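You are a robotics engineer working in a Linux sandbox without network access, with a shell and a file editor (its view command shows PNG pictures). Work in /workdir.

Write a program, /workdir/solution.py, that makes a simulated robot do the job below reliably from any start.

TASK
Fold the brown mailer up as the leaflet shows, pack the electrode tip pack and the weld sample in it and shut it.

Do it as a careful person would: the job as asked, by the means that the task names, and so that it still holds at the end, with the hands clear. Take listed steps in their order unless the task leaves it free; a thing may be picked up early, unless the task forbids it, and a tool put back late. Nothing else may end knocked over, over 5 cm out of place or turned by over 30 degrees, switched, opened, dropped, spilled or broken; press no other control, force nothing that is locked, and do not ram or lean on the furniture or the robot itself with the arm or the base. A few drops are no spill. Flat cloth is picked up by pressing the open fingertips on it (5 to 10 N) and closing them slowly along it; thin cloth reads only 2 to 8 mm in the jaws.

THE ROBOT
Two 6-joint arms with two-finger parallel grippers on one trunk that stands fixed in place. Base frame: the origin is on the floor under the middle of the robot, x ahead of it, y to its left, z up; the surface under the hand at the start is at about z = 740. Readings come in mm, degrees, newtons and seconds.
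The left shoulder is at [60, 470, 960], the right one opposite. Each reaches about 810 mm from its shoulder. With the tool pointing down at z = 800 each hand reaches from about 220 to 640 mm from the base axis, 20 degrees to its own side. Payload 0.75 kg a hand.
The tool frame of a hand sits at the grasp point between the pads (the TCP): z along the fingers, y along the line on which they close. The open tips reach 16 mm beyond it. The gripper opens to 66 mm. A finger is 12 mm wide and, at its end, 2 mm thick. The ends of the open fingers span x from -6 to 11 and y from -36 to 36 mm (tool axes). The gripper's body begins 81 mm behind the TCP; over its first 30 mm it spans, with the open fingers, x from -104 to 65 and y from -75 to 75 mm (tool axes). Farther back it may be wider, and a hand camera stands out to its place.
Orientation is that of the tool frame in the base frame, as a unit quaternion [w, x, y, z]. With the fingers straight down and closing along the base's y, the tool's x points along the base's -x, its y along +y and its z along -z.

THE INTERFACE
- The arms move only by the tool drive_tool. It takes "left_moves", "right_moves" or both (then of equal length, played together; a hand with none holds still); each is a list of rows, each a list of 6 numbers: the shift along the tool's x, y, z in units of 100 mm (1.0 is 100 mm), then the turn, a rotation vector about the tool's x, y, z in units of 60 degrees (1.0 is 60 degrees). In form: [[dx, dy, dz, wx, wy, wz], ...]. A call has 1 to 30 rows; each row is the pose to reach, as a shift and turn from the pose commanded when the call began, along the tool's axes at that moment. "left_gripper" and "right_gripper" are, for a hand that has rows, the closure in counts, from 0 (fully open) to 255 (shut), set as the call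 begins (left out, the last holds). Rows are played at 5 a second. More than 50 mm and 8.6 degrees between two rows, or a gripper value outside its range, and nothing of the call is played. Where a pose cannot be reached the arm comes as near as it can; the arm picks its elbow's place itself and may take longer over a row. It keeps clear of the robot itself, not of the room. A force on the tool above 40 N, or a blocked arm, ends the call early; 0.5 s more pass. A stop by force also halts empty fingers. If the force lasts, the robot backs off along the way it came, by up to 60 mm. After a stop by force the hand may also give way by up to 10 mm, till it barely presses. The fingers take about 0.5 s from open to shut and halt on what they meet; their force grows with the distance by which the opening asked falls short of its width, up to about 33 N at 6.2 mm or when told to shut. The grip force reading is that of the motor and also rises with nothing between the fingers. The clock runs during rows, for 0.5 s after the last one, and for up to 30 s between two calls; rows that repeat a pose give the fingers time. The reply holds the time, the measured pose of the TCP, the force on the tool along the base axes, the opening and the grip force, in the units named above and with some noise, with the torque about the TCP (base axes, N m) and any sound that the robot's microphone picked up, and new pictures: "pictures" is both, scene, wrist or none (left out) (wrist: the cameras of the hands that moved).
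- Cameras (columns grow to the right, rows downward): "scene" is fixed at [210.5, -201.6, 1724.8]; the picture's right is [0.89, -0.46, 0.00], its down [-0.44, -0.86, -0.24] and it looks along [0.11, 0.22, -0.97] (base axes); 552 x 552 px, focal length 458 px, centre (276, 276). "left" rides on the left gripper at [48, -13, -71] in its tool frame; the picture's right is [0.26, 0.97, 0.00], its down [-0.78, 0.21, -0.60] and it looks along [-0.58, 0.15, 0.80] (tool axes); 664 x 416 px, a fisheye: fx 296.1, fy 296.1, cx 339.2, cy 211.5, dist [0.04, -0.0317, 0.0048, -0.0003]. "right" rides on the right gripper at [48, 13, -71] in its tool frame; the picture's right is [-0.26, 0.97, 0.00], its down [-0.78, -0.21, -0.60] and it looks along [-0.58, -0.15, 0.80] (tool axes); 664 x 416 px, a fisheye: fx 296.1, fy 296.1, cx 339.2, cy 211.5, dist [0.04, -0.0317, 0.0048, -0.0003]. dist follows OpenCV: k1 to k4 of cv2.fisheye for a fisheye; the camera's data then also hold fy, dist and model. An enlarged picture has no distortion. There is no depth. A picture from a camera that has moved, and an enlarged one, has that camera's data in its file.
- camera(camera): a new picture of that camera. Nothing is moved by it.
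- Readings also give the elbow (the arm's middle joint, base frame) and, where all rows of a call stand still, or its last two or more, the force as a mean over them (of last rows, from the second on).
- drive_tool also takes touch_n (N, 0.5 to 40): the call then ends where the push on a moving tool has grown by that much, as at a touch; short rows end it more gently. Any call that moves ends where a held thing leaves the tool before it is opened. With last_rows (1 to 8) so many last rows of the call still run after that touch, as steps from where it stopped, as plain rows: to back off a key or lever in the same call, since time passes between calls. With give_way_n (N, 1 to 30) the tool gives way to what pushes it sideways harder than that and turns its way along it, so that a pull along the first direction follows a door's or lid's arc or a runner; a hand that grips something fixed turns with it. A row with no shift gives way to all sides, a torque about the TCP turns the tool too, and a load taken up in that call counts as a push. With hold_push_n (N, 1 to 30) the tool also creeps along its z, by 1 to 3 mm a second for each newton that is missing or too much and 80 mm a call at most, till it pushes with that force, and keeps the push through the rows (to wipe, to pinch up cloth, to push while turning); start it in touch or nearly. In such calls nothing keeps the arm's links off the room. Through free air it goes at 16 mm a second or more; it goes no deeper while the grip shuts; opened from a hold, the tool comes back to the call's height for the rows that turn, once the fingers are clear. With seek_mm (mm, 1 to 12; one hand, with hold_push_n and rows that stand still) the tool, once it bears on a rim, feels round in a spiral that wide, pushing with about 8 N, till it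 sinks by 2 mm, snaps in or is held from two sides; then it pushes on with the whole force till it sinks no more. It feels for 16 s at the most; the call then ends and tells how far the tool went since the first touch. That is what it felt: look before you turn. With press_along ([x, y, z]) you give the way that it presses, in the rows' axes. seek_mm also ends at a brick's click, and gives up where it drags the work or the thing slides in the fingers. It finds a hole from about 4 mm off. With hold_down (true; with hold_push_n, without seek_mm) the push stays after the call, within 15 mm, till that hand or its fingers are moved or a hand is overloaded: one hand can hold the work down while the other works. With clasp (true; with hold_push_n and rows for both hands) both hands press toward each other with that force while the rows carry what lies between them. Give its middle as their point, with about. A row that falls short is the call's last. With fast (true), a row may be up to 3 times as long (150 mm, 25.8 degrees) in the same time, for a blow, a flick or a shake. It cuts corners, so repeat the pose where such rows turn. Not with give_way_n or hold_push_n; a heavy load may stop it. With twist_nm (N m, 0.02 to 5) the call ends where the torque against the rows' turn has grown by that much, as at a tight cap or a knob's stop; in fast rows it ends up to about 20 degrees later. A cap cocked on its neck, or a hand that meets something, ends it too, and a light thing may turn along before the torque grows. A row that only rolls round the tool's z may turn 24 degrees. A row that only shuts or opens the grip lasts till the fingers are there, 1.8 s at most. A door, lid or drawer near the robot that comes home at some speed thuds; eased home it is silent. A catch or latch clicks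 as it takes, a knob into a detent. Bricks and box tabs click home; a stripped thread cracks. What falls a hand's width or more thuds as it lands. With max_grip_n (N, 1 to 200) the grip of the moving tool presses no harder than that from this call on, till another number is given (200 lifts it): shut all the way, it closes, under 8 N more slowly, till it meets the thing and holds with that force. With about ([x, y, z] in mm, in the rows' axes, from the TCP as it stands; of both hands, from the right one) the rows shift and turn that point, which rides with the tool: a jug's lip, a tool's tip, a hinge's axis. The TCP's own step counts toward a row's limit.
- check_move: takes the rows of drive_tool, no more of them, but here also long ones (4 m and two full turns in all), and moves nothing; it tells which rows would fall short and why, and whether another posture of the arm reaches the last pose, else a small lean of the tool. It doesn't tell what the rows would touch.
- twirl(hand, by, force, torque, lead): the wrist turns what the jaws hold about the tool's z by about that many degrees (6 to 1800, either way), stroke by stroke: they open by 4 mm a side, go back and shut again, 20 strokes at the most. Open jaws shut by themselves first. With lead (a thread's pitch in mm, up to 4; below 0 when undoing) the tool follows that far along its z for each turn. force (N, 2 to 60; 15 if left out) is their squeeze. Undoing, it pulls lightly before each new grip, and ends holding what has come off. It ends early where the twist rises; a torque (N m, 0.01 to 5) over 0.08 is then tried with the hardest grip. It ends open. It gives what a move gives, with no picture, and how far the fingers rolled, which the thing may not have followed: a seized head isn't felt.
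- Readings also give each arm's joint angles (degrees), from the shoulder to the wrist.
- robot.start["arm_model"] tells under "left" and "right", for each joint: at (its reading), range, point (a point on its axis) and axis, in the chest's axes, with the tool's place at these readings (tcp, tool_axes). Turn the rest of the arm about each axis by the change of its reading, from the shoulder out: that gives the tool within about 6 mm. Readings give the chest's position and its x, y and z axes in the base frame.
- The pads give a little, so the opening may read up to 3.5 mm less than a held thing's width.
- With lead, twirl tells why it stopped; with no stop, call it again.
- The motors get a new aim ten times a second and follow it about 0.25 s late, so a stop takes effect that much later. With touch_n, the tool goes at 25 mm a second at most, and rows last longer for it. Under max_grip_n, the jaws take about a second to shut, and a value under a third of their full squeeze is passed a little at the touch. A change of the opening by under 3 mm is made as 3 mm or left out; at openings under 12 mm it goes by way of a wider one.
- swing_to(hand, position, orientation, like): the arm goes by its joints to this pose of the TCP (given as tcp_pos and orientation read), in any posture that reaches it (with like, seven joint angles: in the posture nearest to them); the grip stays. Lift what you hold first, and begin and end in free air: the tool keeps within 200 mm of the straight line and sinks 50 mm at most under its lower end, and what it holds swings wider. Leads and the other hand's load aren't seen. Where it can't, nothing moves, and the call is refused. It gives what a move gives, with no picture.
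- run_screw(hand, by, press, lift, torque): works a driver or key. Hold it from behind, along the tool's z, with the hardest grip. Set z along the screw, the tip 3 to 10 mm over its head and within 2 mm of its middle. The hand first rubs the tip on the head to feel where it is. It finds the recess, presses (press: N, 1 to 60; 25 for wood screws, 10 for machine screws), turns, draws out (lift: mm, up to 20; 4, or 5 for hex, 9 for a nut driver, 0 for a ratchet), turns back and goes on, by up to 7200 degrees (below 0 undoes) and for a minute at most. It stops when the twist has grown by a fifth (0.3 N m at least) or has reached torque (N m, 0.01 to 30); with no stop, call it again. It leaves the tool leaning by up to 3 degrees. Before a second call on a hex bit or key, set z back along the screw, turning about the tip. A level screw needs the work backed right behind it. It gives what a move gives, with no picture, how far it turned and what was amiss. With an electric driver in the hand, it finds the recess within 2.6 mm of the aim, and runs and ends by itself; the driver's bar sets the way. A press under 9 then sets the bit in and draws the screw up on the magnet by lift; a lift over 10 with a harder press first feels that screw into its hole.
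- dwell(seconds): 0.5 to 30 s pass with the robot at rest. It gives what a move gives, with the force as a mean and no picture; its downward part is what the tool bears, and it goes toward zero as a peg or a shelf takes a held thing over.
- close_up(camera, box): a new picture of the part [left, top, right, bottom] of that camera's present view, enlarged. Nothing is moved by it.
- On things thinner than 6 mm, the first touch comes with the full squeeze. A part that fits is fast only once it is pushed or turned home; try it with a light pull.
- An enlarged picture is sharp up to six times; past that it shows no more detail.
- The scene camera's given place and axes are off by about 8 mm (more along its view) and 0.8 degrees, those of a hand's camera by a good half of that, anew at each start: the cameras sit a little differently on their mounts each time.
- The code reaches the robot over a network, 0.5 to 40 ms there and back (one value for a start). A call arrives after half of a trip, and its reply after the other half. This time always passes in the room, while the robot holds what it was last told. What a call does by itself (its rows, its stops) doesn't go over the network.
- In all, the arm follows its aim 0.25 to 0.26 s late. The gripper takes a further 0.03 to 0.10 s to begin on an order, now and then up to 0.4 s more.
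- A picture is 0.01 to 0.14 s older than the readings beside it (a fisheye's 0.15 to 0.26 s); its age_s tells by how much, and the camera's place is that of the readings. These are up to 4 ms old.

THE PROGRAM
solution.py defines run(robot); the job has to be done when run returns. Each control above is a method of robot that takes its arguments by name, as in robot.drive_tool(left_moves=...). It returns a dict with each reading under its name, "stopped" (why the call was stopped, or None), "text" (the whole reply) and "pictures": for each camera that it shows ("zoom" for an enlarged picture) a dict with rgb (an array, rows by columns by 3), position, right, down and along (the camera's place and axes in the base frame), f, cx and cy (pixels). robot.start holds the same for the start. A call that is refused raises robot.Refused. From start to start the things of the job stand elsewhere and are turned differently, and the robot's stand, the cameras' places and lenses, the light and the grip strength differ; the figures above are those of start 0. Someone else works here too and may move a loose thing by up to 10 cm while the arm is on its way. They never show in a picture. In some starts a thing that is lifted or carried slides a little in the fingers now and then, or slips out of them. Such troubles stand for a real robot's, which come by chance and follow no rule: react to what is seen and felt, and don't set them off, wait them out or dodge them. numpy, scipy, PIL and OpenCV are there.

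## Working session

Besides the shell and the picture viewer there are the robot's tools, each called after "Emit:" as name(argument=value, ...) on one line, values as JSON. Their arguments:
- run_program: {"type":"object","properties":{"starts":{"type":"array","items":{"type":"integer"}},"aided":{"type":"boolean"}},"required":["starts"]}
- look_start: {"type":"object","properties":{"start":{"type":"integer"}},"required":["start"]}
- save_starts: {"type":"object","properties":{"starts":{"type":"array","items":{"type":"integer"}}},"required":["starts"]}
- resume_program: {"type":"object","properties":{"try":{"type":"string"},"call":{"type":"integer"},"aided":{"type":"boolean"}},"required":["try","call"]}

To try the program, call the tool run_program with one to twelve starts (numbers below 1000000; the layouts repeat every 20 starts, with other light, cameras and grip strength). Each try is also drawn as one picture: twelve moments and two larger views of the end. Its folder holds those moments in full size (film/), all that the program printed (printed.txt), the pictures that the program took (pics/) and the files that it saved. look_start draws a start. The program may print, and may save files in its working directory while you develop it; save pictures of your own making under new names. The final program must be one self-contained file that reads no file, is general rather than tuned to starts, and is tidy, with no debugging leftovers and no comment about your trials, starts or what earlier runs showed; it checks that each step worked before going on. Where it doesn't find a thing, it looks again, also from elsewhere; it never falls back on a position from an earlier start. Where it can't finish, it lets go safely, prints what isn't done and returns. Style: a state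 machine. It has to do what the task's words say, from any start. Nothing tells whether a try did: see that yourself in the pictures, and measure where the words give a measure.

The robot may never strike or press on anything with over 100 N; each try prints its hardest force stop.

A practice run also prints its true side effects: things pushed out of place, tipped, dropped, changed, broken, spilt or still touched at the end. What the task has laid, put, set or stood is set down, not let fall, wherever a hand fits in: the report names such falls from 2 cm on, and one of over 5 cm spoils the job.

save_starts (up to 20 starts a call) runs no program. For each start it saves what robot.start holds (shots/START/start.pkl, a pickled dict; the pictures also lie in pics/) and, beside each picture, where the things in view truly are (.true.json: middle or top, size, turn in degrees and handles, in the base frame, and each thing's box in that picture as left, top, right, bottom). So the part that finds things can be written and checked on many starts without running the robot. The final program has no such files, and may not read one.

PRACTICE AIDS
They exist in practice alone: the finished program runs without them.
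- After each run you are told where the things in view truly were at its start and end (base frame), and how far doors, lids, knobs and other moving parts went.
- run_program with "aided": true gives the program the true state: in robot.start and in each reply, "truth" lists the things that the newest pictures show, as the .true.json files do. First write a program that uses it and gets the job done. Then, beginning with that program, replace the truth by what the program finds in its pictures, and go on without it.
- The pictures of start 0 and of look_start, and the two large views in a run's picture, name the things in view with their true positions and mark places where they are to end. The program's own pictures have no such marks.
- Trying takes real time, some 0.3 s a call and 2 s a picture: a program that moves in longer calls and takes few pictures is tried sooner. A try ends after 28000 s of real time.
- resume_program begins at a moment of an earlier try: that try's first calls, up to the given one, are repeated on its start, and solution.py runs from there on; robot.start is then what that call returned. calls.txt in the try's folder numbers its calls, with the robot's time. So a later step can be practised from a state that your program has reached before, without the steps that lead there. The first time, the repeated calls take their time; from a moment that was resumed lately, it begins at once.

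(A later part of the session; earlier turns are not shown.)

```bash
cd /workdir; wc -l dev/*.py; cat dev/job.py
```

```text
    1 dev/after.py
  113 dev/dry.py
    6 dev/ed.py
  145 dev/exp.py
  108 dev/geo.py
  666 dev/job.py
   15 dev/maps.py
   34 dev/model.py
    7 dev/plate.py
   14 dev/probe.py
   11 dev/reach.py
  227 dev/rig.py
  260 dev/see.py
   11 dev/sil.py
   53 dev/vis0.py
 1671 total
from rig import *

# ---------------------------------------------------------------- the job

BENCH = pose(None, [0, 0, TABLE])
OTHER = {'left': 'right', 'right': 'left'}
TAG = {'left': 'L', 'right': 'R'}
FACING = flat(380, 0, -90)
LID_CREASE = (47.5, 59.3)
LID = 89.6
PACK, WELD = 'electrode tip pack', 'weld sample'
GRIP_WIDTH = {PACK: 50, WELD: 24}
RELEASE_Z = {PACK: 19, WELD: 29}
# The front and the top of the robot's plate, and points on a shut hand's hull.
PLATE = (185.0, 825.0)
HAND = np.array([(x, side * y, TIP - behind) for side in (1, -1) for x, y, behind in (
    (0, 2, 0), (-15, 12, 25), (15, 12, 25), (-24, 23, 50), (22, 23, 50), (-24, 76, 90), (16, 76, 90), (-24, 38, 90),
    (62, 22, 88), (-100, 24, 110), (-118, 24, 137))])
# Distances and tilts from which a hand's camera looks: like the working postures for calibrating, from above otherwise.
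CALIBRATION_LOOKS = [(300, dict(lean=12)), (220, dict(lean=35)), (200, dict(lean=55)), (230, dict(lean=40, pitch=-35)),
                     (200, dict(lean=40, pitch=20)), (220, dict(lean=8, roll=-90)), (220, dict(roll=-90, back=30)),
                     (220, dict(lean=52, roll=-90)), (290, dict(lean=30, roll=-90))]
LOOKS = [(320, dict(lean=20)), (360, dict(lean=25, roll=-90)), (400, dict(lean=25, pitch=15))]
# Places on the flat blank where a fingertip may press to slide it.
SPOTS = np.array([(x, y, 0) for x in (-180, -115, -55, 0, 55, 115, 180) for y in (-25, 0, 25)]
                 + [(x, y, 0) for x in (-50, 0, 50) for y in (-72, 75, 125, 170, 215)])


def polar(v, z, r, angle, behind=0.0):
    """The point at r from a crease (v, z) on a flap that is folded by angle from pointing outward, and behind its middle plane."""
    a = np.radians(angle)
    return v + r * np.cos(a) + behind * np.sin(a), z + r * np.sin(a) - behind * np.cos(a)


def ramp(x, *knots):
    return float(np.interp(x, knots[0::2], knots[1::2]))


class Bench:
    """What is known of the things on the table, and the looks and moves that the states share."""

    def __init__(self, robot):
        self.rig = Rig(robot)
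        self.arm = self.rig.arm
        self.M = None
        self.shape = dict.fromkeys(PANELS, 0.0)
        self.items, self.exit, self.carried = {}, {}, {}

    def at(self, h, u, v, z, *args, **kwargs):
        """A hand pose in the mailer's frame, turned by quarters so that u points away from the robot."""
        quarter = 90 * round(yaw_of(self.M) / 90)
        return hand_pose(h, self.M @ pose(rot([0, 0, 1], -quarter)), u, v, z, *args, **kwargs)

    def clearance(self, h, postures):
        """How near a hand comes to the mailer, to things on the table and to the robot's plate as it swings through postures."""
        arm = self.arm[h]
        hull = HAND + np.outer(np.sign(HAND[:, 1]) * (HAND[:, 2] > -60), [0, arm.opening / 2, 0])
        path = [q for a, b in zip(postures, postures[1:]) for q in np.linspace(a, b, int(np.abs(a - b).max() / 3) + 2)]
        P = np.vstack([apply(arm.kin.fk(q + arm.offset), hull) for q in path])
        room = min(P[:, 2].min() - TABLE - 16, np.hypot(*np.maximum(P[:, ::2] - PLATE, 0).T).min())
        return room if self.M is None else min(room, cKDTree(card_points(self.M, self.shape)).query(P)[0].min())

    def begin(self, h, *way):
        """Brings a free hand to the start of a way, in a posture that suits all of it, and lifts it over what lies between."""
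        arm = self.arm[h]
        postures = arm.postures(way)
        if not postures:
            raise Trouble(f'the {h} hand cannot follow the way from {way[0][:3, 3].round()}')
        q = postures[0]
        above = lambda T, seed, by: arm.solve(pose(None, [0, SIDES[h] * by / 2, by]) @ T, seed)[0]
        routes = [[q]]
        for by in (50, 100):
            first, last = above(arm.goal, arm.goal_q, by), above(way[0], q, by)
            routes += [[last, q], [first, q], [first, last, q]]
        enough = min(25, *(self.clearance(h, [end, end]) - 2 for end in (arm.goal_q, q)))
        for step in max(routes, key=lambda route: min(enough, self.clearance(h, [arm.goal_q, *route]))):
            self.rig.swing(h, step)

    def rest(self, h):
        self.begin(h, hand_pose(h, BENCH, 350, 330, 170, lean=10))

    def look(self, h, target, far, tilt):
        """Points a hand's camera at a place, or as near it as the arm reaches, from that far away and takes a picture."""
        for aside in (0, 60, 120):
            T = hand_pose(h, BENCH, 0, 0, 0, **tilt)
            spot = self.arm[h].mount[:3, 3] + far * unit([-0.3, 0, 1])
            T[:3, 3] = target + [-aside / 2, SIDES[h] * aside, 0] - T[:3, :3] @ spot
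            T = raised(T, max(TABLE + 70 - T[2, 3], 0))
            if near(T, self.arm[h].goal, 20, 2):
                break
            if self.arm[h].postures([T]):
                self.begin(h, T)
                break
        return self.rig.hand_view(h)

    def locate(self, hands=SIDES, guesses=({},), doubtful=()):
        """Measures where the mailer is and how its panels stand; after a poor fit the hands look from elsewhere and farther round."""
        middle = apply(self.M, [0, 0, 30])
        hands = sorted(hands, key=lambda h: SIDES[h] * self.arm[h].goal[1, 3])
        for (far, tilt), reach in zip(LOOKS, (120, 200, 320)):
            views = [self.look(h, middle, far, tilt) for h in hands] + [self.rig.scene_view(middle, 150 + reach)]
            fit = fit_mailer(views, self.M, [self.shape | guess for guess in guesses], doubtful, reach)
            if fit:
                self.M, self.shape = fit
                return
        raise Trouble('the mailer was not recognised')

    def confirm(self, h, *doubtful):
        """Looks again with the free hand once the other one holds the mailer."""
        before = self.M
        self.locate([h], doubtful=doubtful)
        if not near(before, self.M, 16, 9):
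            raise Trouble('the mailer has moved')

    def survey(self, names):
        """Finds items anywhere on the table; the one that shows more orange is the tip pack."""
        views = []
        for x in (470, 320, 400):
            views += [self.look(h, np.array([x, 270 * k, TABLE]), 380, dict(roll=-90, lean=8)) for h, k in SIDES.items()]
            views.append(self.rig.scene_view())
            if x == 470:
                continue
            taken, found = card_points(self.M, self.shape), []
            for _ in names:
                fit, item = max((search_item(views, flat(380, y, 0), 210, taken) for y in (-380, 0, 380)), key=lambda f: f[0])
                taken = np.vstack([taken, apply(item, np.mgrid[-50:51:5, -25:26:5, :1].reshape(3, -1).T)])
                found += [item] if fit > 0.65 else []
            if len(found) == len(names):
                found.sort(key=lambda item: -orange_share(views, item))
                self.items.update({name: found[0 if name == PACK else -1] for name in names})
                return
        raise Trouble(f'the {" or the ".join(names)} was not found')

    def hold_flat(self, h, u, v, lean=35, turn=0, grip=25):
        """Presses two fingertips on a panel that lies on the table; a hand that already presses steps over to the new place."""
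        at = lambda out, z: self.at(h, u, v + out, z, lean, turn=turn)
        if self.arm[h].push.any():
            self.rig.press(0, h)
            self.rig.move(h, raised(self.arm[h].goal, 20), step=8)
        else:
            self.begin(h, at(50, 120), at(0, 6), at(0, 60) if turn else at(-75, 6))
        self.exit[h] = [at(0, 12), backed(at(0, 20), 130)]
        self.rig.move(h, at(0, 60 if turn else 28), at(0, 18), grip=grip)
        self.rig.move(h, at(0, 6), step=4)
        self.rig.press(14, h, inward=3)

    def hold_front(self, h, v=36, z=40, lean=35):
        """Pinches the front wall from above, which keeps it upright, and presses the mailer on the table."""
        grasp = self.at(h, -46.5, v, z, lean)
        self.exit[h] = [backed(grasp, 40), backed(grasp, 115)]
        self.begin(h, self.exit[h][1], grasp)
        self.rig.move(h, self.exit[h][0], grip=40)
        self.rig.move(h, grasp, step=12)
        self.rig.squeeze(h, grasp, 0, rest=4)
        self.rig.press(8, h)

    def hold_rim(self, h):
        """Presses two fingertips on the outer edge of a side wall, where the lid passes them."""
        at = lambda v, z: self.at(h, 0, v, z, 24)
        self.exit[h] = [at(86, 75), at(140, 150)]
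        self.begin(h, at(140, 150), at(82, 60))
        self.rig.move(h, at(88, 85), grip=60)
        self.rig.move(h, at(82, 72), at(82, 61), step=5)
        self.rig.press(20, h, inward=2)
        if self.lag(h)[1] < -7:
            raise Trouble('the fingertips missed the side wall')

    def let_go(self, h):
        self.rig.press(0, h)
        if self.arm[h].pinching:
            self.rig.move(h, grip=30, rest=2)
        self.rig.move(h, *self.exit.pop(h))

    def lag(self, h):
        """How far outward and upward of their goal the fingertips have come to rest."""
        arm = self.arm[h]
        _, y, z = apply(arm.T, [0, 0, TIP]) - apply(arm.goal, [0, 0, TIP])
        return SIDES[h] * y, z

    def back_off(self):
        """After trouble: sets down what is carried, opens the jaws and draws both hands away, the holding one last."""
        for h in sorted(SIDES, key=lambda h: h in self.exit):
            arm = self.arm[h]
            arm.push = np.zeros(3)
            if h in self.carried and arm.opening > 10:
                with suppress(Trouble):
                    self.rig.move(h, *self.carried[h], step=12)
            with suppress(Trouble):
                self.rig.squeeze(h, arm.goal, min(arm.opening + 25, OPEN), max_grip_n=200, rest=2)
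            if arm.goal[2, 3] < TABLE + 200:
                with suppress(Trouble):
                    self.rig.move(h, backed(arm.goal, 50), raised(backed(arm.goal, 80), 30), step=12)
        self.exit, self.carried = {}, {}

    def pick(self, h, name, grasps):
        """Hovers over an item until its picture agrees with where it is thought to be, then grips it; returns the grasp.

        Each entry of grasps holds a hand pose in the item's frame and the poses that are to follow it.
        """
        for _ in range(4):
            item = self.items.pop(name)
            item = flat(*item[:2, 3], wrap(yaw_of(item) - 90, 180))
            ways = ([raised(item @ grasp, 110), item @ grasp, *rest] for grasp, rest in grasps)
            way = next((way for way in ways if self.arm[h].postures(way)), None)
            if way is None:
                raise Trouble(f'the {name} is out of reach')
            self.begin(h, *way)
            views = [self.rig.hand_view(h), self.rig.scene_view(item[:3, 3], 190)]
            fit, seen = search_item(views, item, 120, card_points(self.M, self.shape))
            if fit < 0.6:
                raise Trouble(f'the {name} is not where it was')
            self.items[name] = seen
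            seen = flat(*seen[:2, 3], yaw_of(item) + wrap(yaw_of(seen) - 90 - yaw_of(item), 180))
            if near(seen, item, 15, 12):
                break
        A = seen @ inv(item) @ way[1]
        del self.items[name]
        self.rig.move(h, raised(A, 25))
        self.rig.move(h, A, step=6)
        if self.lag(h)[1] > 4.5:
            raise Trouble(f'the fingers came down on the {name}')
        self.rig.squeeze(h, A, 0, max_grip_n=25, rest=5)
        self.check_grip(h, name)
        return A, way[2:]

    def check_grip(self, h, name):
        if abs(self.arm[h].opening - GRIP_WIDTH[name]) > 6:
            raise Trouble(f'the jaws do not hold the {name}')


class State(NamedTuple):
    aim: str
    done: bool
    action: Callable
    outcomes: list = [{}]
    tries: int = 4


class Job(Bench):
    """The state machine: each state has a test of whether its work is done, and the first one that is not done runs."""

    def __init__(self, robot):
        super().__init__(robot)
        self.parked, self.clicked, self.packed, self.over_box = set(), set(), set(), set()
        self.lid_hand = self.expected = None
        self.runs = Counter()

    def states(self):
        """The states in their order; outcomes are the hinge angles that an action may leave, the wanted ones first."""
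        s, runs = self.shape, self.runs
        shutting = runs['shut the lid'] > 0 and s['lid'] > 25
        yield State('calibrate the cameras', self.M is not None, self.calibrate, [])
        yield State('see the mailer', self.expected is None, self.inspect, [], 2)
        for name in (WELD, PACK):
            yield State(f'put the {name} aside', name in self.parked, partial(self.park, name), [] if name == WELD else [{}], 5)
        walls_up = s['back'] > 72 or runs['turn the front to the robot']
        yield State('turn the blank sideways', walls_up or near(self.M, self.sideways(), 24, 8), self.turn_sideways, tries=9)
        yield State('raise the front wall', s['front'] > 72 or runs['raise the back wall'], self.raise_front,
                    [{'front': 84, 'base': 4, 'back': 4}], 6)
        yield State('raise the back wall', walls_up, self.raise_back, [{'back': 81, 'base': 0}, {'back': 50, 'base': 0}])
        yield State('turn the front to the robot', shutting or near(self.M, FACING, 32, 10), partial(self.drag, FACING), tries=8)
        for h, t in TAG.items():
            ears = {'fear' + t: 94, 'bear' + t: 94}
            yield State(f'fold the {h} ears', s['outer' + t] > 20 or min(s[ear] for ear in ears) > 75, partial(self.fold_ears, h), [ears])
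        for h, t in reversed(TAG.items()):
            aim = f'lock the {h} side wall'
            walls = [dict(zip(('outer' + t, 'top' + t, 'inner' + t), a)) for a in ((90, 83, 97), (45, 48, 63), (50, 0, 0))]
            yield State(aim, s['outer' + t] > 80 and (h in self.clicked or runs[aim] > 1), partial(self.lock_side, h), walls)
        for h, t in TAG.items():
            yield State(f'fold the {h} wing', shutting or s['wing' + t] > 82, partial(self.fold_wing, h), [{'wing' + t: 94}])
        yield State('fold the tuck flap', s['lid'] < -25 or len(self.packed) == 2, self.fold_tuck, [{'lid': -38, 'tuck': 51}])
        for name in (PACK, WELD):
            yield State(f'pack the {name}', name in self.packed, partial(self.pack, name), [{'wingL': 94, 'wingR': 94}], 6)
        yield State('shut the lid', s['lid'] > 86 and s['tuck'] > 78, self.shut_lid, [{'lid': 91, 'tuck': 88}, {'lid': 50, 'tuck': 70}])

    def step(self, state):
        """Runs a state's action; what it may have done to the mailer, or left undone, is then to be looked at."""
        self.runs[state.aim] += 1
        if state.outcomes:
            unchanged = {name: self.shape[name] for name in state.outcomes[0]}
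< truncated lines 298-401 >
...   def lift_edge(self, h, u, edge, crease, angle):
        """Raises panels off the table: a fingertip bears on their cut edge and takes it round the crease."""
        at = lambda v, z: self.at(h, u, v, z, 8, -90, finger=23)
        reach = edge - crease
        self.begin(h, at(edge + 8, 110), at(edge - 10, 0), at(crease + 30, 45), at(edge + 30, 110))
        self.rig.move(h, at(edge + 8, 10), grip=46)
        self.rig.move(h, at(edge + 8, -3), step=3)
        floor = self.lag(h)[1] - 3
        self.rig.move(h, at(edge + 6, floor - 1), at(edge - 6, floor - 1), step=3, rest=1)
        crease += self.lag(h)[0] - 6
        arc = lambda a: at(*polar(crease, floor - 1, reach - ramp(a, 8, 6, angle, 4), a))
        self.rig.move(h, *map(arc, (2, 4, 6)), step=3)
        self.rig.move(h, *map(arc, range(8, angle + 1, 3)), step=6, rest=12)
        self.rig.move(h, *map(arc, range(angle, 4, -3)), step=9)
        self.rig.move(h, at(*polar(crease, 0, reach + 12, 5)), at(edge + 30, 110), step=14)

    def pry(self, h, at, edge, crease, angle):
        """Slips the lower finger under an edge that stands a little off the table, and bends the crease behind it."""
        arc = [at(*polar(crease, 4, edge - crease - 14, a), 33) for a in range(0, angle + 1, 6)]
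        self.rig.move(h, at(edge + 20, 25, 33), at(edge + 8, 4, 33), grip=OPEN)
        self.rig.move(h, at(edge - 12, 4, 33), step=8)
        if self.lag(h)[0] > 5:
            raise Trouble('the finger did not get under the card')
        self.rig.move(h, *arc[1:], step=15, rest=10)
        self.rig.move(h, *arc[-2:0:-1], at(edge - 10, 4, 33), step=15)

    def raise_front(self):
        """Creases the back wall so that a finger gets under the front wall, and bends that far past upright: card springs back."""
        holder, h = self.lid_hand, OTHER[self.lid_hand]
        at = lambda v, z, finger: self.at(h, 28, v, z, 52, -90, finger=finger)
        arc = lambda a, r: at(*polar(46.5, CARD / 2, r, a, 3), 20)
        lying = self.shape['front'] < 30
        self.hold_flat(holder, 28, 64 if lying else 30)
        self.shape['base'] = self.shape['back'] if lying else 0
        self.confirm(h)
        if lying:
            self.lift_edge(h, 28, 104.3, -46.5, 23)
        self.begin(h, at(150, 110, 33), at(96, 4, 33), arc(90, 40), arc(155, 40))
        if lying:
            self.pry(h, at, 104.3, -46.5, 24)
            self.hold_flat(holder, 28, -8)
            self.rig.move(h, arc(10, 47), grip=40, step=6)
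            self.rig.move(h, *(arc(a, ramp(a, 10, 47, 45, 42)) for a in range(15, 96, 10)), *(arc(a, 44) for a in (75, 55, 35)), step=9)
            self.hold_flat(holder, 28, 30)
        else:
            self.rig.move(h, at(125, 25, 33), at(112, 4, 33), grip=40)
            self.rig.move(h, arc(15, 46), arc(30, 44), step=9)
        self.rig.move(h, *(arc(a, 42) for a in range(48, 149, 10)), step=9, rest=3)
        self.rig.call('dwell', seconds=10)
        self.rig.move(h, *(arc(a, 42) for a in range(145, 60, -10)), at(130, 110, 20), step=14)
        self.shape.update(front=84, base=0, back=4)
        self.let_go(holder)

    def raise_back(self):
        """Shut fingers go under the lid and bend the back wall far past upright, while the other hand holds a side flap down."""
        h = self.lid_hand
        self.hold_flat(OTHER[h], 139, 18, lean=51, turn=-14, grip=0)
        self.shape['base'] = 0
        self.confirm(h, 'back')
        if self.shape['back'] < 13:
            low = lambda v, z, finger: self.at(h, 20, v, z, 52, -90, finger=finger)
            self.begin(h, low(290, 110, 33), low(233, 4, 33), low(180, 130, 33))
            self.pry(h, low, 245.2, 46.5, 42)
            self.rig.move(h, low(275, 10, 33), low(300, 90, 33))
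            self.shape['back'] = 16
        at = lambda v, z, lean=50: self.at(h, ramp(v, 110, 55, 170, 32), v, z, lean)
        radius = lambda a: ramp(a, 5, 184, 15, 178, 20, 168, 25, 142, 30, 110, 35, 95, 45, 88, 130, 85, 150, 72)
        lean = lambda a: ramp(a, 5, 50, 10, 58, 20, 76, 25, 82, 30, 79, 45, 68, 90, 55, 160, 35)
        over = [at(*polar(46.5, CARD / 2, radius(a), a, 6), lean(a)) for a in range(5, 161, 5)]
        self.begin(h, at(290, 110), at(255, 10), *over)
        self.rig.move(h, at(255, 10), grip=0)
        self.rig.move(h, *over, step=12, rest=3)
        self.rig.call('dwell', seconds=15)
        self.rig.move(h, *over[:9:-2], at(200, 150), step=14)
        self.shape['back'] = 81
        self.let_go(OTHER[h])

    def drag(self, goal):
        """Takes the mailer by its front wall to another place on the table."""
        wall = apply(self.M, [0, -46.5, 0])
        h = OTHER[self.lid_hand] if abs(wrap(yaw_of(self.M) + 90)) > 40 else 'left' if wall[1] > 0 else 'right'
        grasp = hand_pose(h, pose(rot([0, 0, 1], 90)), -46.5, 35, 36)
        way = [T @ grasp for T in (self.M, *between(self.M, goal, 8))]
        self.rest(OTHER[h])
        self.begin(h, raised(way[0], 90), *way, raised(way[-1], 90))
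        self.rig.move(h, raised(way[0], 35), grip=44)
        self.rig.move(h, way[0], step=12)
        self.rig.squeeze(h, way[0], 0, rest=4)
        try:
            self.rig.move(h, *way[1:], step=12, turn=4, rest=2)
        finally:
            moved = self.arm[h].T @ inv(grasp)
            self.M = flat(*moved[:2, 3], yaw_of(moved))
        self.rig.move(h, grip=36, rest=2)
        self.rig.move(h, raised(way[-1], 90))

    def fold_flap(self, h, flap):
        """One finger sweeps an ear or a wing round its upright crease; then the jaws pinch it flat on its wall."""
        s, crease, lean, z = {'fear': (1, 79.9, 50, 24), 'bear': (-1, 79.9, 64, 35), 'wing': (-1, 72, 66, 88)}[flap]
        frames = panel_frames(self.shape)
        tipped = frames['lid'] @ inv(panel_frames({'back': 90})['lid']) if flap == 'wing' else np.eye(4)
        at = lambda v, across, up=0: self.M @ tipped @ inv(self.M) @ self.at(h, s * (across - 22), v, z + up, lean)
        sweep = [at(*polar(crease, -46.5, 29, e, 5)) for e in range(-45, 121, 15)] + [at(crease - 20, -23.5)]
        self.begin(h, at(190, -72, 70), *sweep, at(150, -20, 70))
        self.rig.move(h, at(140, -72, 5), grip=44)
        self.rig.move(h, *sweep, step=9)
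        self.rig.squeeze(h, sweep[-1], 0, rest=8)
        self.rig.move(h, grip=50, rest=2)
        self.rig.move(h, at(125, -20), at(190, -20, 70), step=14)
        self.shape[flap + TAG[h]] = 94

    def fold_ears(self, h):
        ears = [ear for ear in ('fear', 'bear') if self.shape[ear + TAG[h]] <= 75]
        self.hold_front(OTHER[h])
        self.confirm(h)
        for ear in ears:
            self.fold_flap(h, ear)
        self.let_go(OTHER[h])

    def raise_side(self, h):
        """The holding hand lifts the mailer's front so that a finger gets under the side flap and bends it up."""
        low = lambda v, z: self.at(h, -25, v, z, 52, -90, finger=33)
        arc = lambda a: low(*polar(83.2, CARD / 2, ramp(a, 5, 96, 45, 78), a, 3))
        self.begin(h, low(270, 110), low(180, 4), arc(45), arc(90), arc(35), low(230, 70))
        self.rig.move(h, low(240, 25), low(222, 4), grip=OPEN)
        held = self.arm[OTHER[h]].goal
        self.rig.press(0, OTHER[h])
        self.rig.move(OTHER[h], raised(held, 25), step=8, rest=1)
        self.rig.move(h, low(182, 4), step=8)
        self.rig.move(OTHER[h], held, step=8)
        self.rig.press(8, OTHER[h])
        self.rig.move(h, *(arc(a) for a in range(10, 91, 10)), step=9, rest=4)
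        self.rig.move(h, *(arc(a) for a in range(80, 29, -10)), low(240, 70), step=14)
        self.shape['outer' + TAG[h]] = 48

    def roll_side(self, h):
        """One finger rolls the inner wall over the ears while the other backs the outer wall; then the jaws press the tab home."""
        def at(v, z, lean, finger):
            return self.at(h, ramp(lean, 6, 4, 16, -10), v, z, lean, -90, back=ramp(lean, 10, 32, 28, 0), finger=finger)
        upper = lambda v, z, lean: at(v, z, lean, -23)
        lower = lambda z, lean, opening: at(86.5, z, lean, opening / 2)
        if self.shape['inner' + TAG[h]] < 30:
            opening, start = 46, [upper(225, 100, 55), upper(200, 75, 55)]
            rise = [upper(*polar(83.2, CARD / 2, 97, a, 3), 55) for a in (34, 45, 60, 75, 90)] + [upper(60, 87, 50)]
        else:
            opening, start = OPEN, [at(200, 90, 55, 33), at(160, 20, 55, 33)]
            rise = [at(*polar(83.2, CARD / 2, 47, a, 3), 55, 33) for a in (25, 45, 60, 75, 88)] + [at(86.5, 44, 40, 33)]
        over = [lower(43, 36, 46), lower(39, 28, 46), lower(34, 16, 46), lower(30, 6, 46)]
        self.begin(h, *start, *rise, *over, lower(5, -2, 10), lower(130, 10, 10))
        self.rig.move(h, start[1], grip=opening)
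        self.rig.move(h, *rise, step=9)
        self.rig.squeeze(h, over[0], 46, step=7, turn=4)
        self.rig.move(h, *over[1:], step=7, turn=4)
        for z, lean, opening in ((25, 2, 39), (22, -2, 26)):
            self.rig.squeeze(h, lower(z, lean, opening), opening, step=4, rest=1)
        for force in (10, 7, 13):
            self.rig.squeeze(h, lower(22, -2, 8), 0, rest=4, max_grip_n=200)
            self.rig.squeeze(h, lower(22, 0, 9), 16, rest=1)
            self.rig.squeeze(h, lower(42, 0, 9), 16, step=7, rest=1)
            self.rig.squeeze(h, lower(42, 0, 9), 0, rest=6, max_grip_n=force)
            self.rig.squeeze(h, lower(12, 0, 9), 0, step=3, rest=1)
            if any('click' in sound for sound in self.rig.heard):
                self.clicked.add(h)
                break
            self.rig.squeeze(h, lower(24, -2, 9), 18, rest=2, max_grip_n=200)
        self.rig.squeeze(h, lower(26, 0, 9), 26, rest=2, max_grip_n=200)
        self.rig.move(h, lower(80, 2, 9), lower(130, 10, 9))

    def lock_side(self, h):
        self.clicked.discard(h)
        self.hold_front(OTHER[h])
        self.confirm(h)
        self.rig.heard.clear()
        if self.shape['outer' + TAG[h]] < 30:
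            self.raise_side(h)
        self.roll_side(h)
        self.rest(h)
        self.let_go(OTHER[h])

    def fold_wing(self, h):
        self.hold_front(OTHER[h], 44, 45, 38)
        self.confirm(h)
        self.fold_flap(h, 'wing')
        self.let_go(OTHER[h])

    def fold_tuck(self):
        """Pinches the tuck flap from above and takes it backward: that folds it, and bends the lid out of the hands' way."""
        h = 'right'
        self.hold_front(OTHER[h], 44, 45, 38)
        self.confirm(h)

        def at(lid, tuck, r=22):
            u, z = polar(*polar(*LID_CREASE, LID, 90 + lid), r, 90 + lid + tuck)
            return self.at(h, u, 30 + 0.5 * (r - 22), z, 28, pitch=lid + tuck)
        now = self.shape['back'] + self.shape['lid'] - 90, self.shape['tuck']
        bend = [at(*now)] + [at(-a, ramp(a, 0, 0, 40, 40, 80, 100)) for a in range(10, 81, 10) if -a < now[0]]
        self.begin(h, at(*now, 100), *bend, at(-45, 57, 100))
        self.rig.move(h, at(*now, 65), grip=50)
        self.rig.move(h, bend[0], step=12)
        self.rig.squeeze(h, bend[0], 0, rest=4)
        self.rig.move(h, *bend[1:], step=9, rest=10)
        self.rig.move(h, at(-60, 75), at(-45, 57), step=9)
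        self.rig.move(h, grip=44, rest=2)
        self.rig.move(h, at(-45, 57, 100))
        self.shape.update(lid=-38, tuck=51)
        self.let_go(OTHER[h])

    # ------------------------------------------------------------ packing and shutting

    def pack(self, name):
        """Carries an item past the front of the wings and sets it down in the mailer, the sample on top of the pack."""
        try:
            h = self.hand_for(name)
        except Trouble:
            if name not in self.over_box:
                raise
            self.packed.add(name)
            return
        self.rest(OTHER[h])
        way = [self.at(h, u, v, z, 12) for u, v, z in ((-30, 200, 30), (-42, 165, 95), (-42, 10, 95), (1, 0, 85))]
        B = self.at(h, 1, 0, RELEASE_Z[name], 12)
        grasps = [hand_pose(h, pose(rot([0, 0, 1], turn)), 0, 0, 9, 12) for turn in (0, 180)]
        A, _ = self.pick(h, name, [(grasp, [*way, B]) for grasp in grasps])
        self.carried[h] = [raised(A, 90), A]
        self.rig.move(h, raised(A, 20), *way[:2], step=16)
        self.check_grip(h, name)
        self.carried[h] = [*way[::-1], raised(A, 20), A]
        self.over_box.add(name)
        self.rig.move(h, *way[2:], raised(B, 20), step=14)
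        self.rig.move(h, B, step=5, rest=1)
        self.check_grip(h, name)
        self.rig.move(h, grip=self.arm[h].opening + 7, max_grip_n=200, rest=2)
        del self.carried[h]
        self.packed.add(name)
        self.rig.move(h, *way[:0:-1], step=16)

    def shut_lid(self):
        """One finger brings the lid down while the other curls the tuck flap in behind the front wall."""
        h, opening = 'right', 44
        self.hold_rim(OTHER[h])
        self.confirm(h)
        on_lid = lambda lid, r, behind=CARD / 2: np.array(polar(*LID_CREASE, r, 90 + lid, behind))
        on_tuck = lambda lid, tuck: np.array(polar(*on_lid(lid, LID, 0), 26, 90 + lid + tuck, CARD / 2))

        def at(point, pitch, lean):
            u, z = polar(*point, 6 * np.sin(np.radians(lean)), 90 + pitch)
            return self.at(h, u, ramp(lean, 45, 40, 70, 55), z, lean, pitch=pitch)

        def shove(lid):
            pitch = ramp(lid, -10, -40, 45, -12)
            return at(polar(*on_tuck(lid, 58), opening / 2, pitch), pitch, ramp(lid, -45, 72, 30, 45))

        def wedge(lid, tuck):
            lower = on_tuck(lid, tuck)
            upper = min((on_lid(lid, r) for r in range(25, 88)), key=lambda p: abs(np.linalg.norm(p - lower) - opening))
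            return at((lower + upper) / 2, np.degrees(np.arctan2(*(upper - lower)[::-1])), 45)
        lid = self.shape['lid']
        push = [shove(a) for a in range(-60, 31, 10) if a > min(lid - 22, 10)]
        curl = [wedge(45, tuck) for tuck in range(60, 121, 15)]
        enter = [wedge(a, 120) for a in (52, 59, 66)]
        down = [wedge(a, tuck) for a, tuck in ((69, 105), (72, 80), (75, 50), (78, 20), (84, 0), (91, 0))]
        if lid > 68 and self.shape['tuck'] > 78:
            self.begin(h, raised(down[-1], 110), down[-1])
            self.rig.move(h, wedge(60, 0), grip=opening)
            down = [wedge(a, 0) for a in (70, 80, 91)]
        else:
            aside = lambda out, up: pose(None, [0, SIDES[h] * out, up]) @ push[0]
            self.begin(h, aside(105, 35), *push, *curl, *enter, *down, raised(down[-1], 80))
            self.rig.move(h, aside(45, 0), grip=opening)
            self.rig.move(h, *push, step=12)
            self.rig.move(h, *curl, step=6)
            self.rig.move(h, *enter, step=5, rest=1)
        self.rig.move(h, *down, step=5)
        self.rig.press(8, h)
        self.rig.call('dwell', seconds=8)
        self.rig.press(0, h)
        self.rig.move(h, raised(down[-1], 20), step=5)
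        self.rig.move(h, raised(down[-1], 110))
        self.let_go(OTHER[h])


def run(robot):
    Job(robot).run()
```

```bash
cd /workdir; sed -n 205,335p dev/job.py
```

```text
            if way is None:
                raise Trouble(f'the {name} is out of reach')
            self.begin(h, *way)
            views = [self.rig.hand_view(h), self.rig.scene_view(item[:3, 3], 190)]
            fit, seen = search_item(views, item, 120, card_points(self.M, self.shape))
            if fit < 0.6:
                raise Trouble(f'the {name} is not where it was')
            self.items[name] = seen
            seen = flat(*seen[:2, 3], yaw_of(item) + wrap(yaw_of(seen) - 90 - yaw_of(item), 180))
            if near(seen, item, 15, 12):
                break
        A = seen @ inv(item) @ way[1]
        del self.items[name]
        self.rig.move(h, raised(A, 25))
        self.rig.move(h, A, step=6)
        if self.lag(h)[1] > 4.5:
            raise Trouble(f'the fingers came down on the {name}')
        self.rig.squeeze(h, A, 0, max_grip_n=25, rest=5)
        self.check_grip(h, name)
        return A, way[2:]

    def check_grip(self, h, name):
        if abs(self.arm[h].opening - GRIP_WIDTH[name]) > 6:
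            raise Trouble(f'the jaws do not hold the {name}')


class State(NamedTuple):
    aim: str
    done: bool
    action: Callable
    outcomes: list = [{}]
    tries: int = 4


class Job(Bench):
    """The state machine: each state has a test of whether its work is done, and the first one that is not done runs."""

    def __init__(self, robot):
        super().__init__(robot)
        self.parked, self.clicked, self.packed, self.over_box = set(), set(), set(), set()
        self.lid_hand = self.expected = None
        self.runs = Counter()

    def states(self):
        """The states in their order; outcomes are the hinge angles that an action may leave, the wanted ones first."""
        s, runs = self.shape, self.runs
        shutting = runs['shut the lid'] > 0 and s['lid'] > 25
        yield State('calibrate the cameras', self.M is not None, self.calibrate, [])
        yield State('see the mailer', self.expected is None, self.inspect, [], 2)
        for name in (WELD, PACK):
            yield State(f'put the {name} aside', name in self.parked, partial(self.park, name), [] if name == WELD else [{}], 5)
        walls_up = s['back'] > 72 or runs['turn the front to the robot']
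        yield State('turn the blank sideways', walls_up or near(self.M, self.sideways(), 24, 8), self.turn_sideways, tries=9)
        yield State('raise the front wall', s['front'] > 72 or runs['raise the back wall'], self.raise_front,
                    [{'front': 84, 'base': 4, 'back': 4}], 6)
        yield State('raise the back wall', walls_up, self.raise_back, [{'back': 81, 'base': 0}, {'back': 50, 'base': 0}])
        yield State('turn the front to the robot', shutting or near(self.M, FACING, 32, 10), partial(self.drag, FACING), tries=8)
        for h, t in TAG.items():
            ears = {'fear' + t: 94, 'bear' + t: 94}
            yield State(f'fold the {h} ears', s['outer' + t] > 20 or min(s[ear] for ear in ears) > 75, partial(self.fold_ears, h), [ears])
        for h, t in reversed(TAG.items()):
            aim = f'lock the {h} side wall'
            walls = [dict(zip(('outer' + t, 'top' + t, 'inner' + t), a)) for a in ((90, 83, 97), (45, 48, 63), (50, 0, 0))]
            yield State(aim, s['outer' + t] > 80 and (h in self.clicked or runs[aim] > 1), partial(self.lock_side, h), walls)
        for h, t in TAG.items():
            yield State(f'fold the {h} wing', shutting or s['wing' + t] > 82, partial(self.fold_wing, h), [{'wing' + t: 94}])
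        yield State('fold the tuck flap', s['lid'] < -25 or len(self.packed) == 2, self.fold_tuck, [{'lid': -38, 'tuck': 51}])
        for name in (PACK, WELD):
            yield State(f'pack the {name}', name in self.packed, partial(self.pack, name), [{'wingL': 94, 'wingR': 94}], 6)
        yield State('shut the lid', s['lid'] > 86 and s['tuck'] > 78, self.shut_lid, [{'lid': 91, 'tuck': 88}, {'lid': 50, 'tuck': 70}])

    def step(self, state):
        """Runs a state's action; what it may have done to the mailer, or left undone, is then to be looked at."""
        self.runs[state.aim] += 1
        if state.outcomes:
            unchanged = {name: self.shape[name] for name in state.outcomes[0]}
            self.expected = state.outcomes + [unchanged] * bool(unchanged)
        try:
            state.action()
        except Trouble as trouble:
            print(f'trying to {state.aim}: {trouble}')
            self.back_off()

    def inspect(self):
        self.locate(guesses=self.expected, doubtful=list(self.expected[0]))
        self.expected = None
        del self.runs['see the mailer']

    def run(self):
        while (state := next((state for state in self.states() if not state.done), None)) and self.runs[state.aim] < state.tries:
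            self.step(state)
        for h in SIDES:
            with suppress(Trouble):
                self.rest(h)
        print(f'not done: could not {state.aim}, nor do what comes after it' if state else 'done: the mailer is folded, packed and shut')

    # ------------------------------------------------------------ getting ready

    def calibrate(self):
        for h in SIDES:
            self.rest(h)
        M = search_mailer([self.rig.scene_view()], FACING, {}, 300, range(0, 360, 6))
        middle = apply(M, [0, 50, 0])
        calibration = Calibration(self.rig, M)
        if not calibration.add(self.rig.scene_view(middle, 270)):
            raise Trouble('the blank was not found')
        for h, k in SIDES.items():
            target = np.array([np.clip(middle[0], 350, 410), k * max(k * middle[1], -30), TABLE])
            if sum(calibration.add(self.look(h, target, far, tilt), h) for far, tilt in CALIBRATION_LOOKS) < 5:
                raise Trouble(f'the {h} camera saw too little of the blank')
            self.rest(h)
        fit = fit_mailer([self.rig.scene_view(middle, 270)], calibration.M, [{}], ())
        if not fit or not near(fit[0], calibration.M, 3, 1):
            raise Trouble('the blank has moved')
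        self.M = calibration.M
        self.lid_hand = 'left' if abs(yaw_of(self.M)) <= 95 else 'right'

    def hand_for(self, name):
        if name not in self.items:
            self.survey([other for other in (PACK, WELD) if other not in self.packed])
        return 'left' if self.items[name][1, 3] > 0 else 'right'

    def park(self, name):
        """Sets an item down at the side of the table, clear of the blank and of the hands."""
        h = self.hand_for(name)
        others = [item for other, item in self.items.items() if other != name]
        spots = (flat(x, SIDES[h] * y, 0) for x, y in ((400, 385), (400, 500), (500, 385), (310, 450)))
        spot = next(spot for spot in spots if all(gap(spot, item)[0] > 105 for item in others))
        grasps = [hand_pose(h, pose(rot([0, 0, 1], turn)), 0, 0, 9, lean) for lean in (0, 15, -15, 28, -28) for turn in (0, 180)]
        A, (B,) = self.pick(h, name, [(grasp, [spot @ flat(0, 0, turn, 0) @ grasp]) for grasp in grasps for turn in (0, 180)])
        self.carried[h] = [raised(A, 10), A]
```

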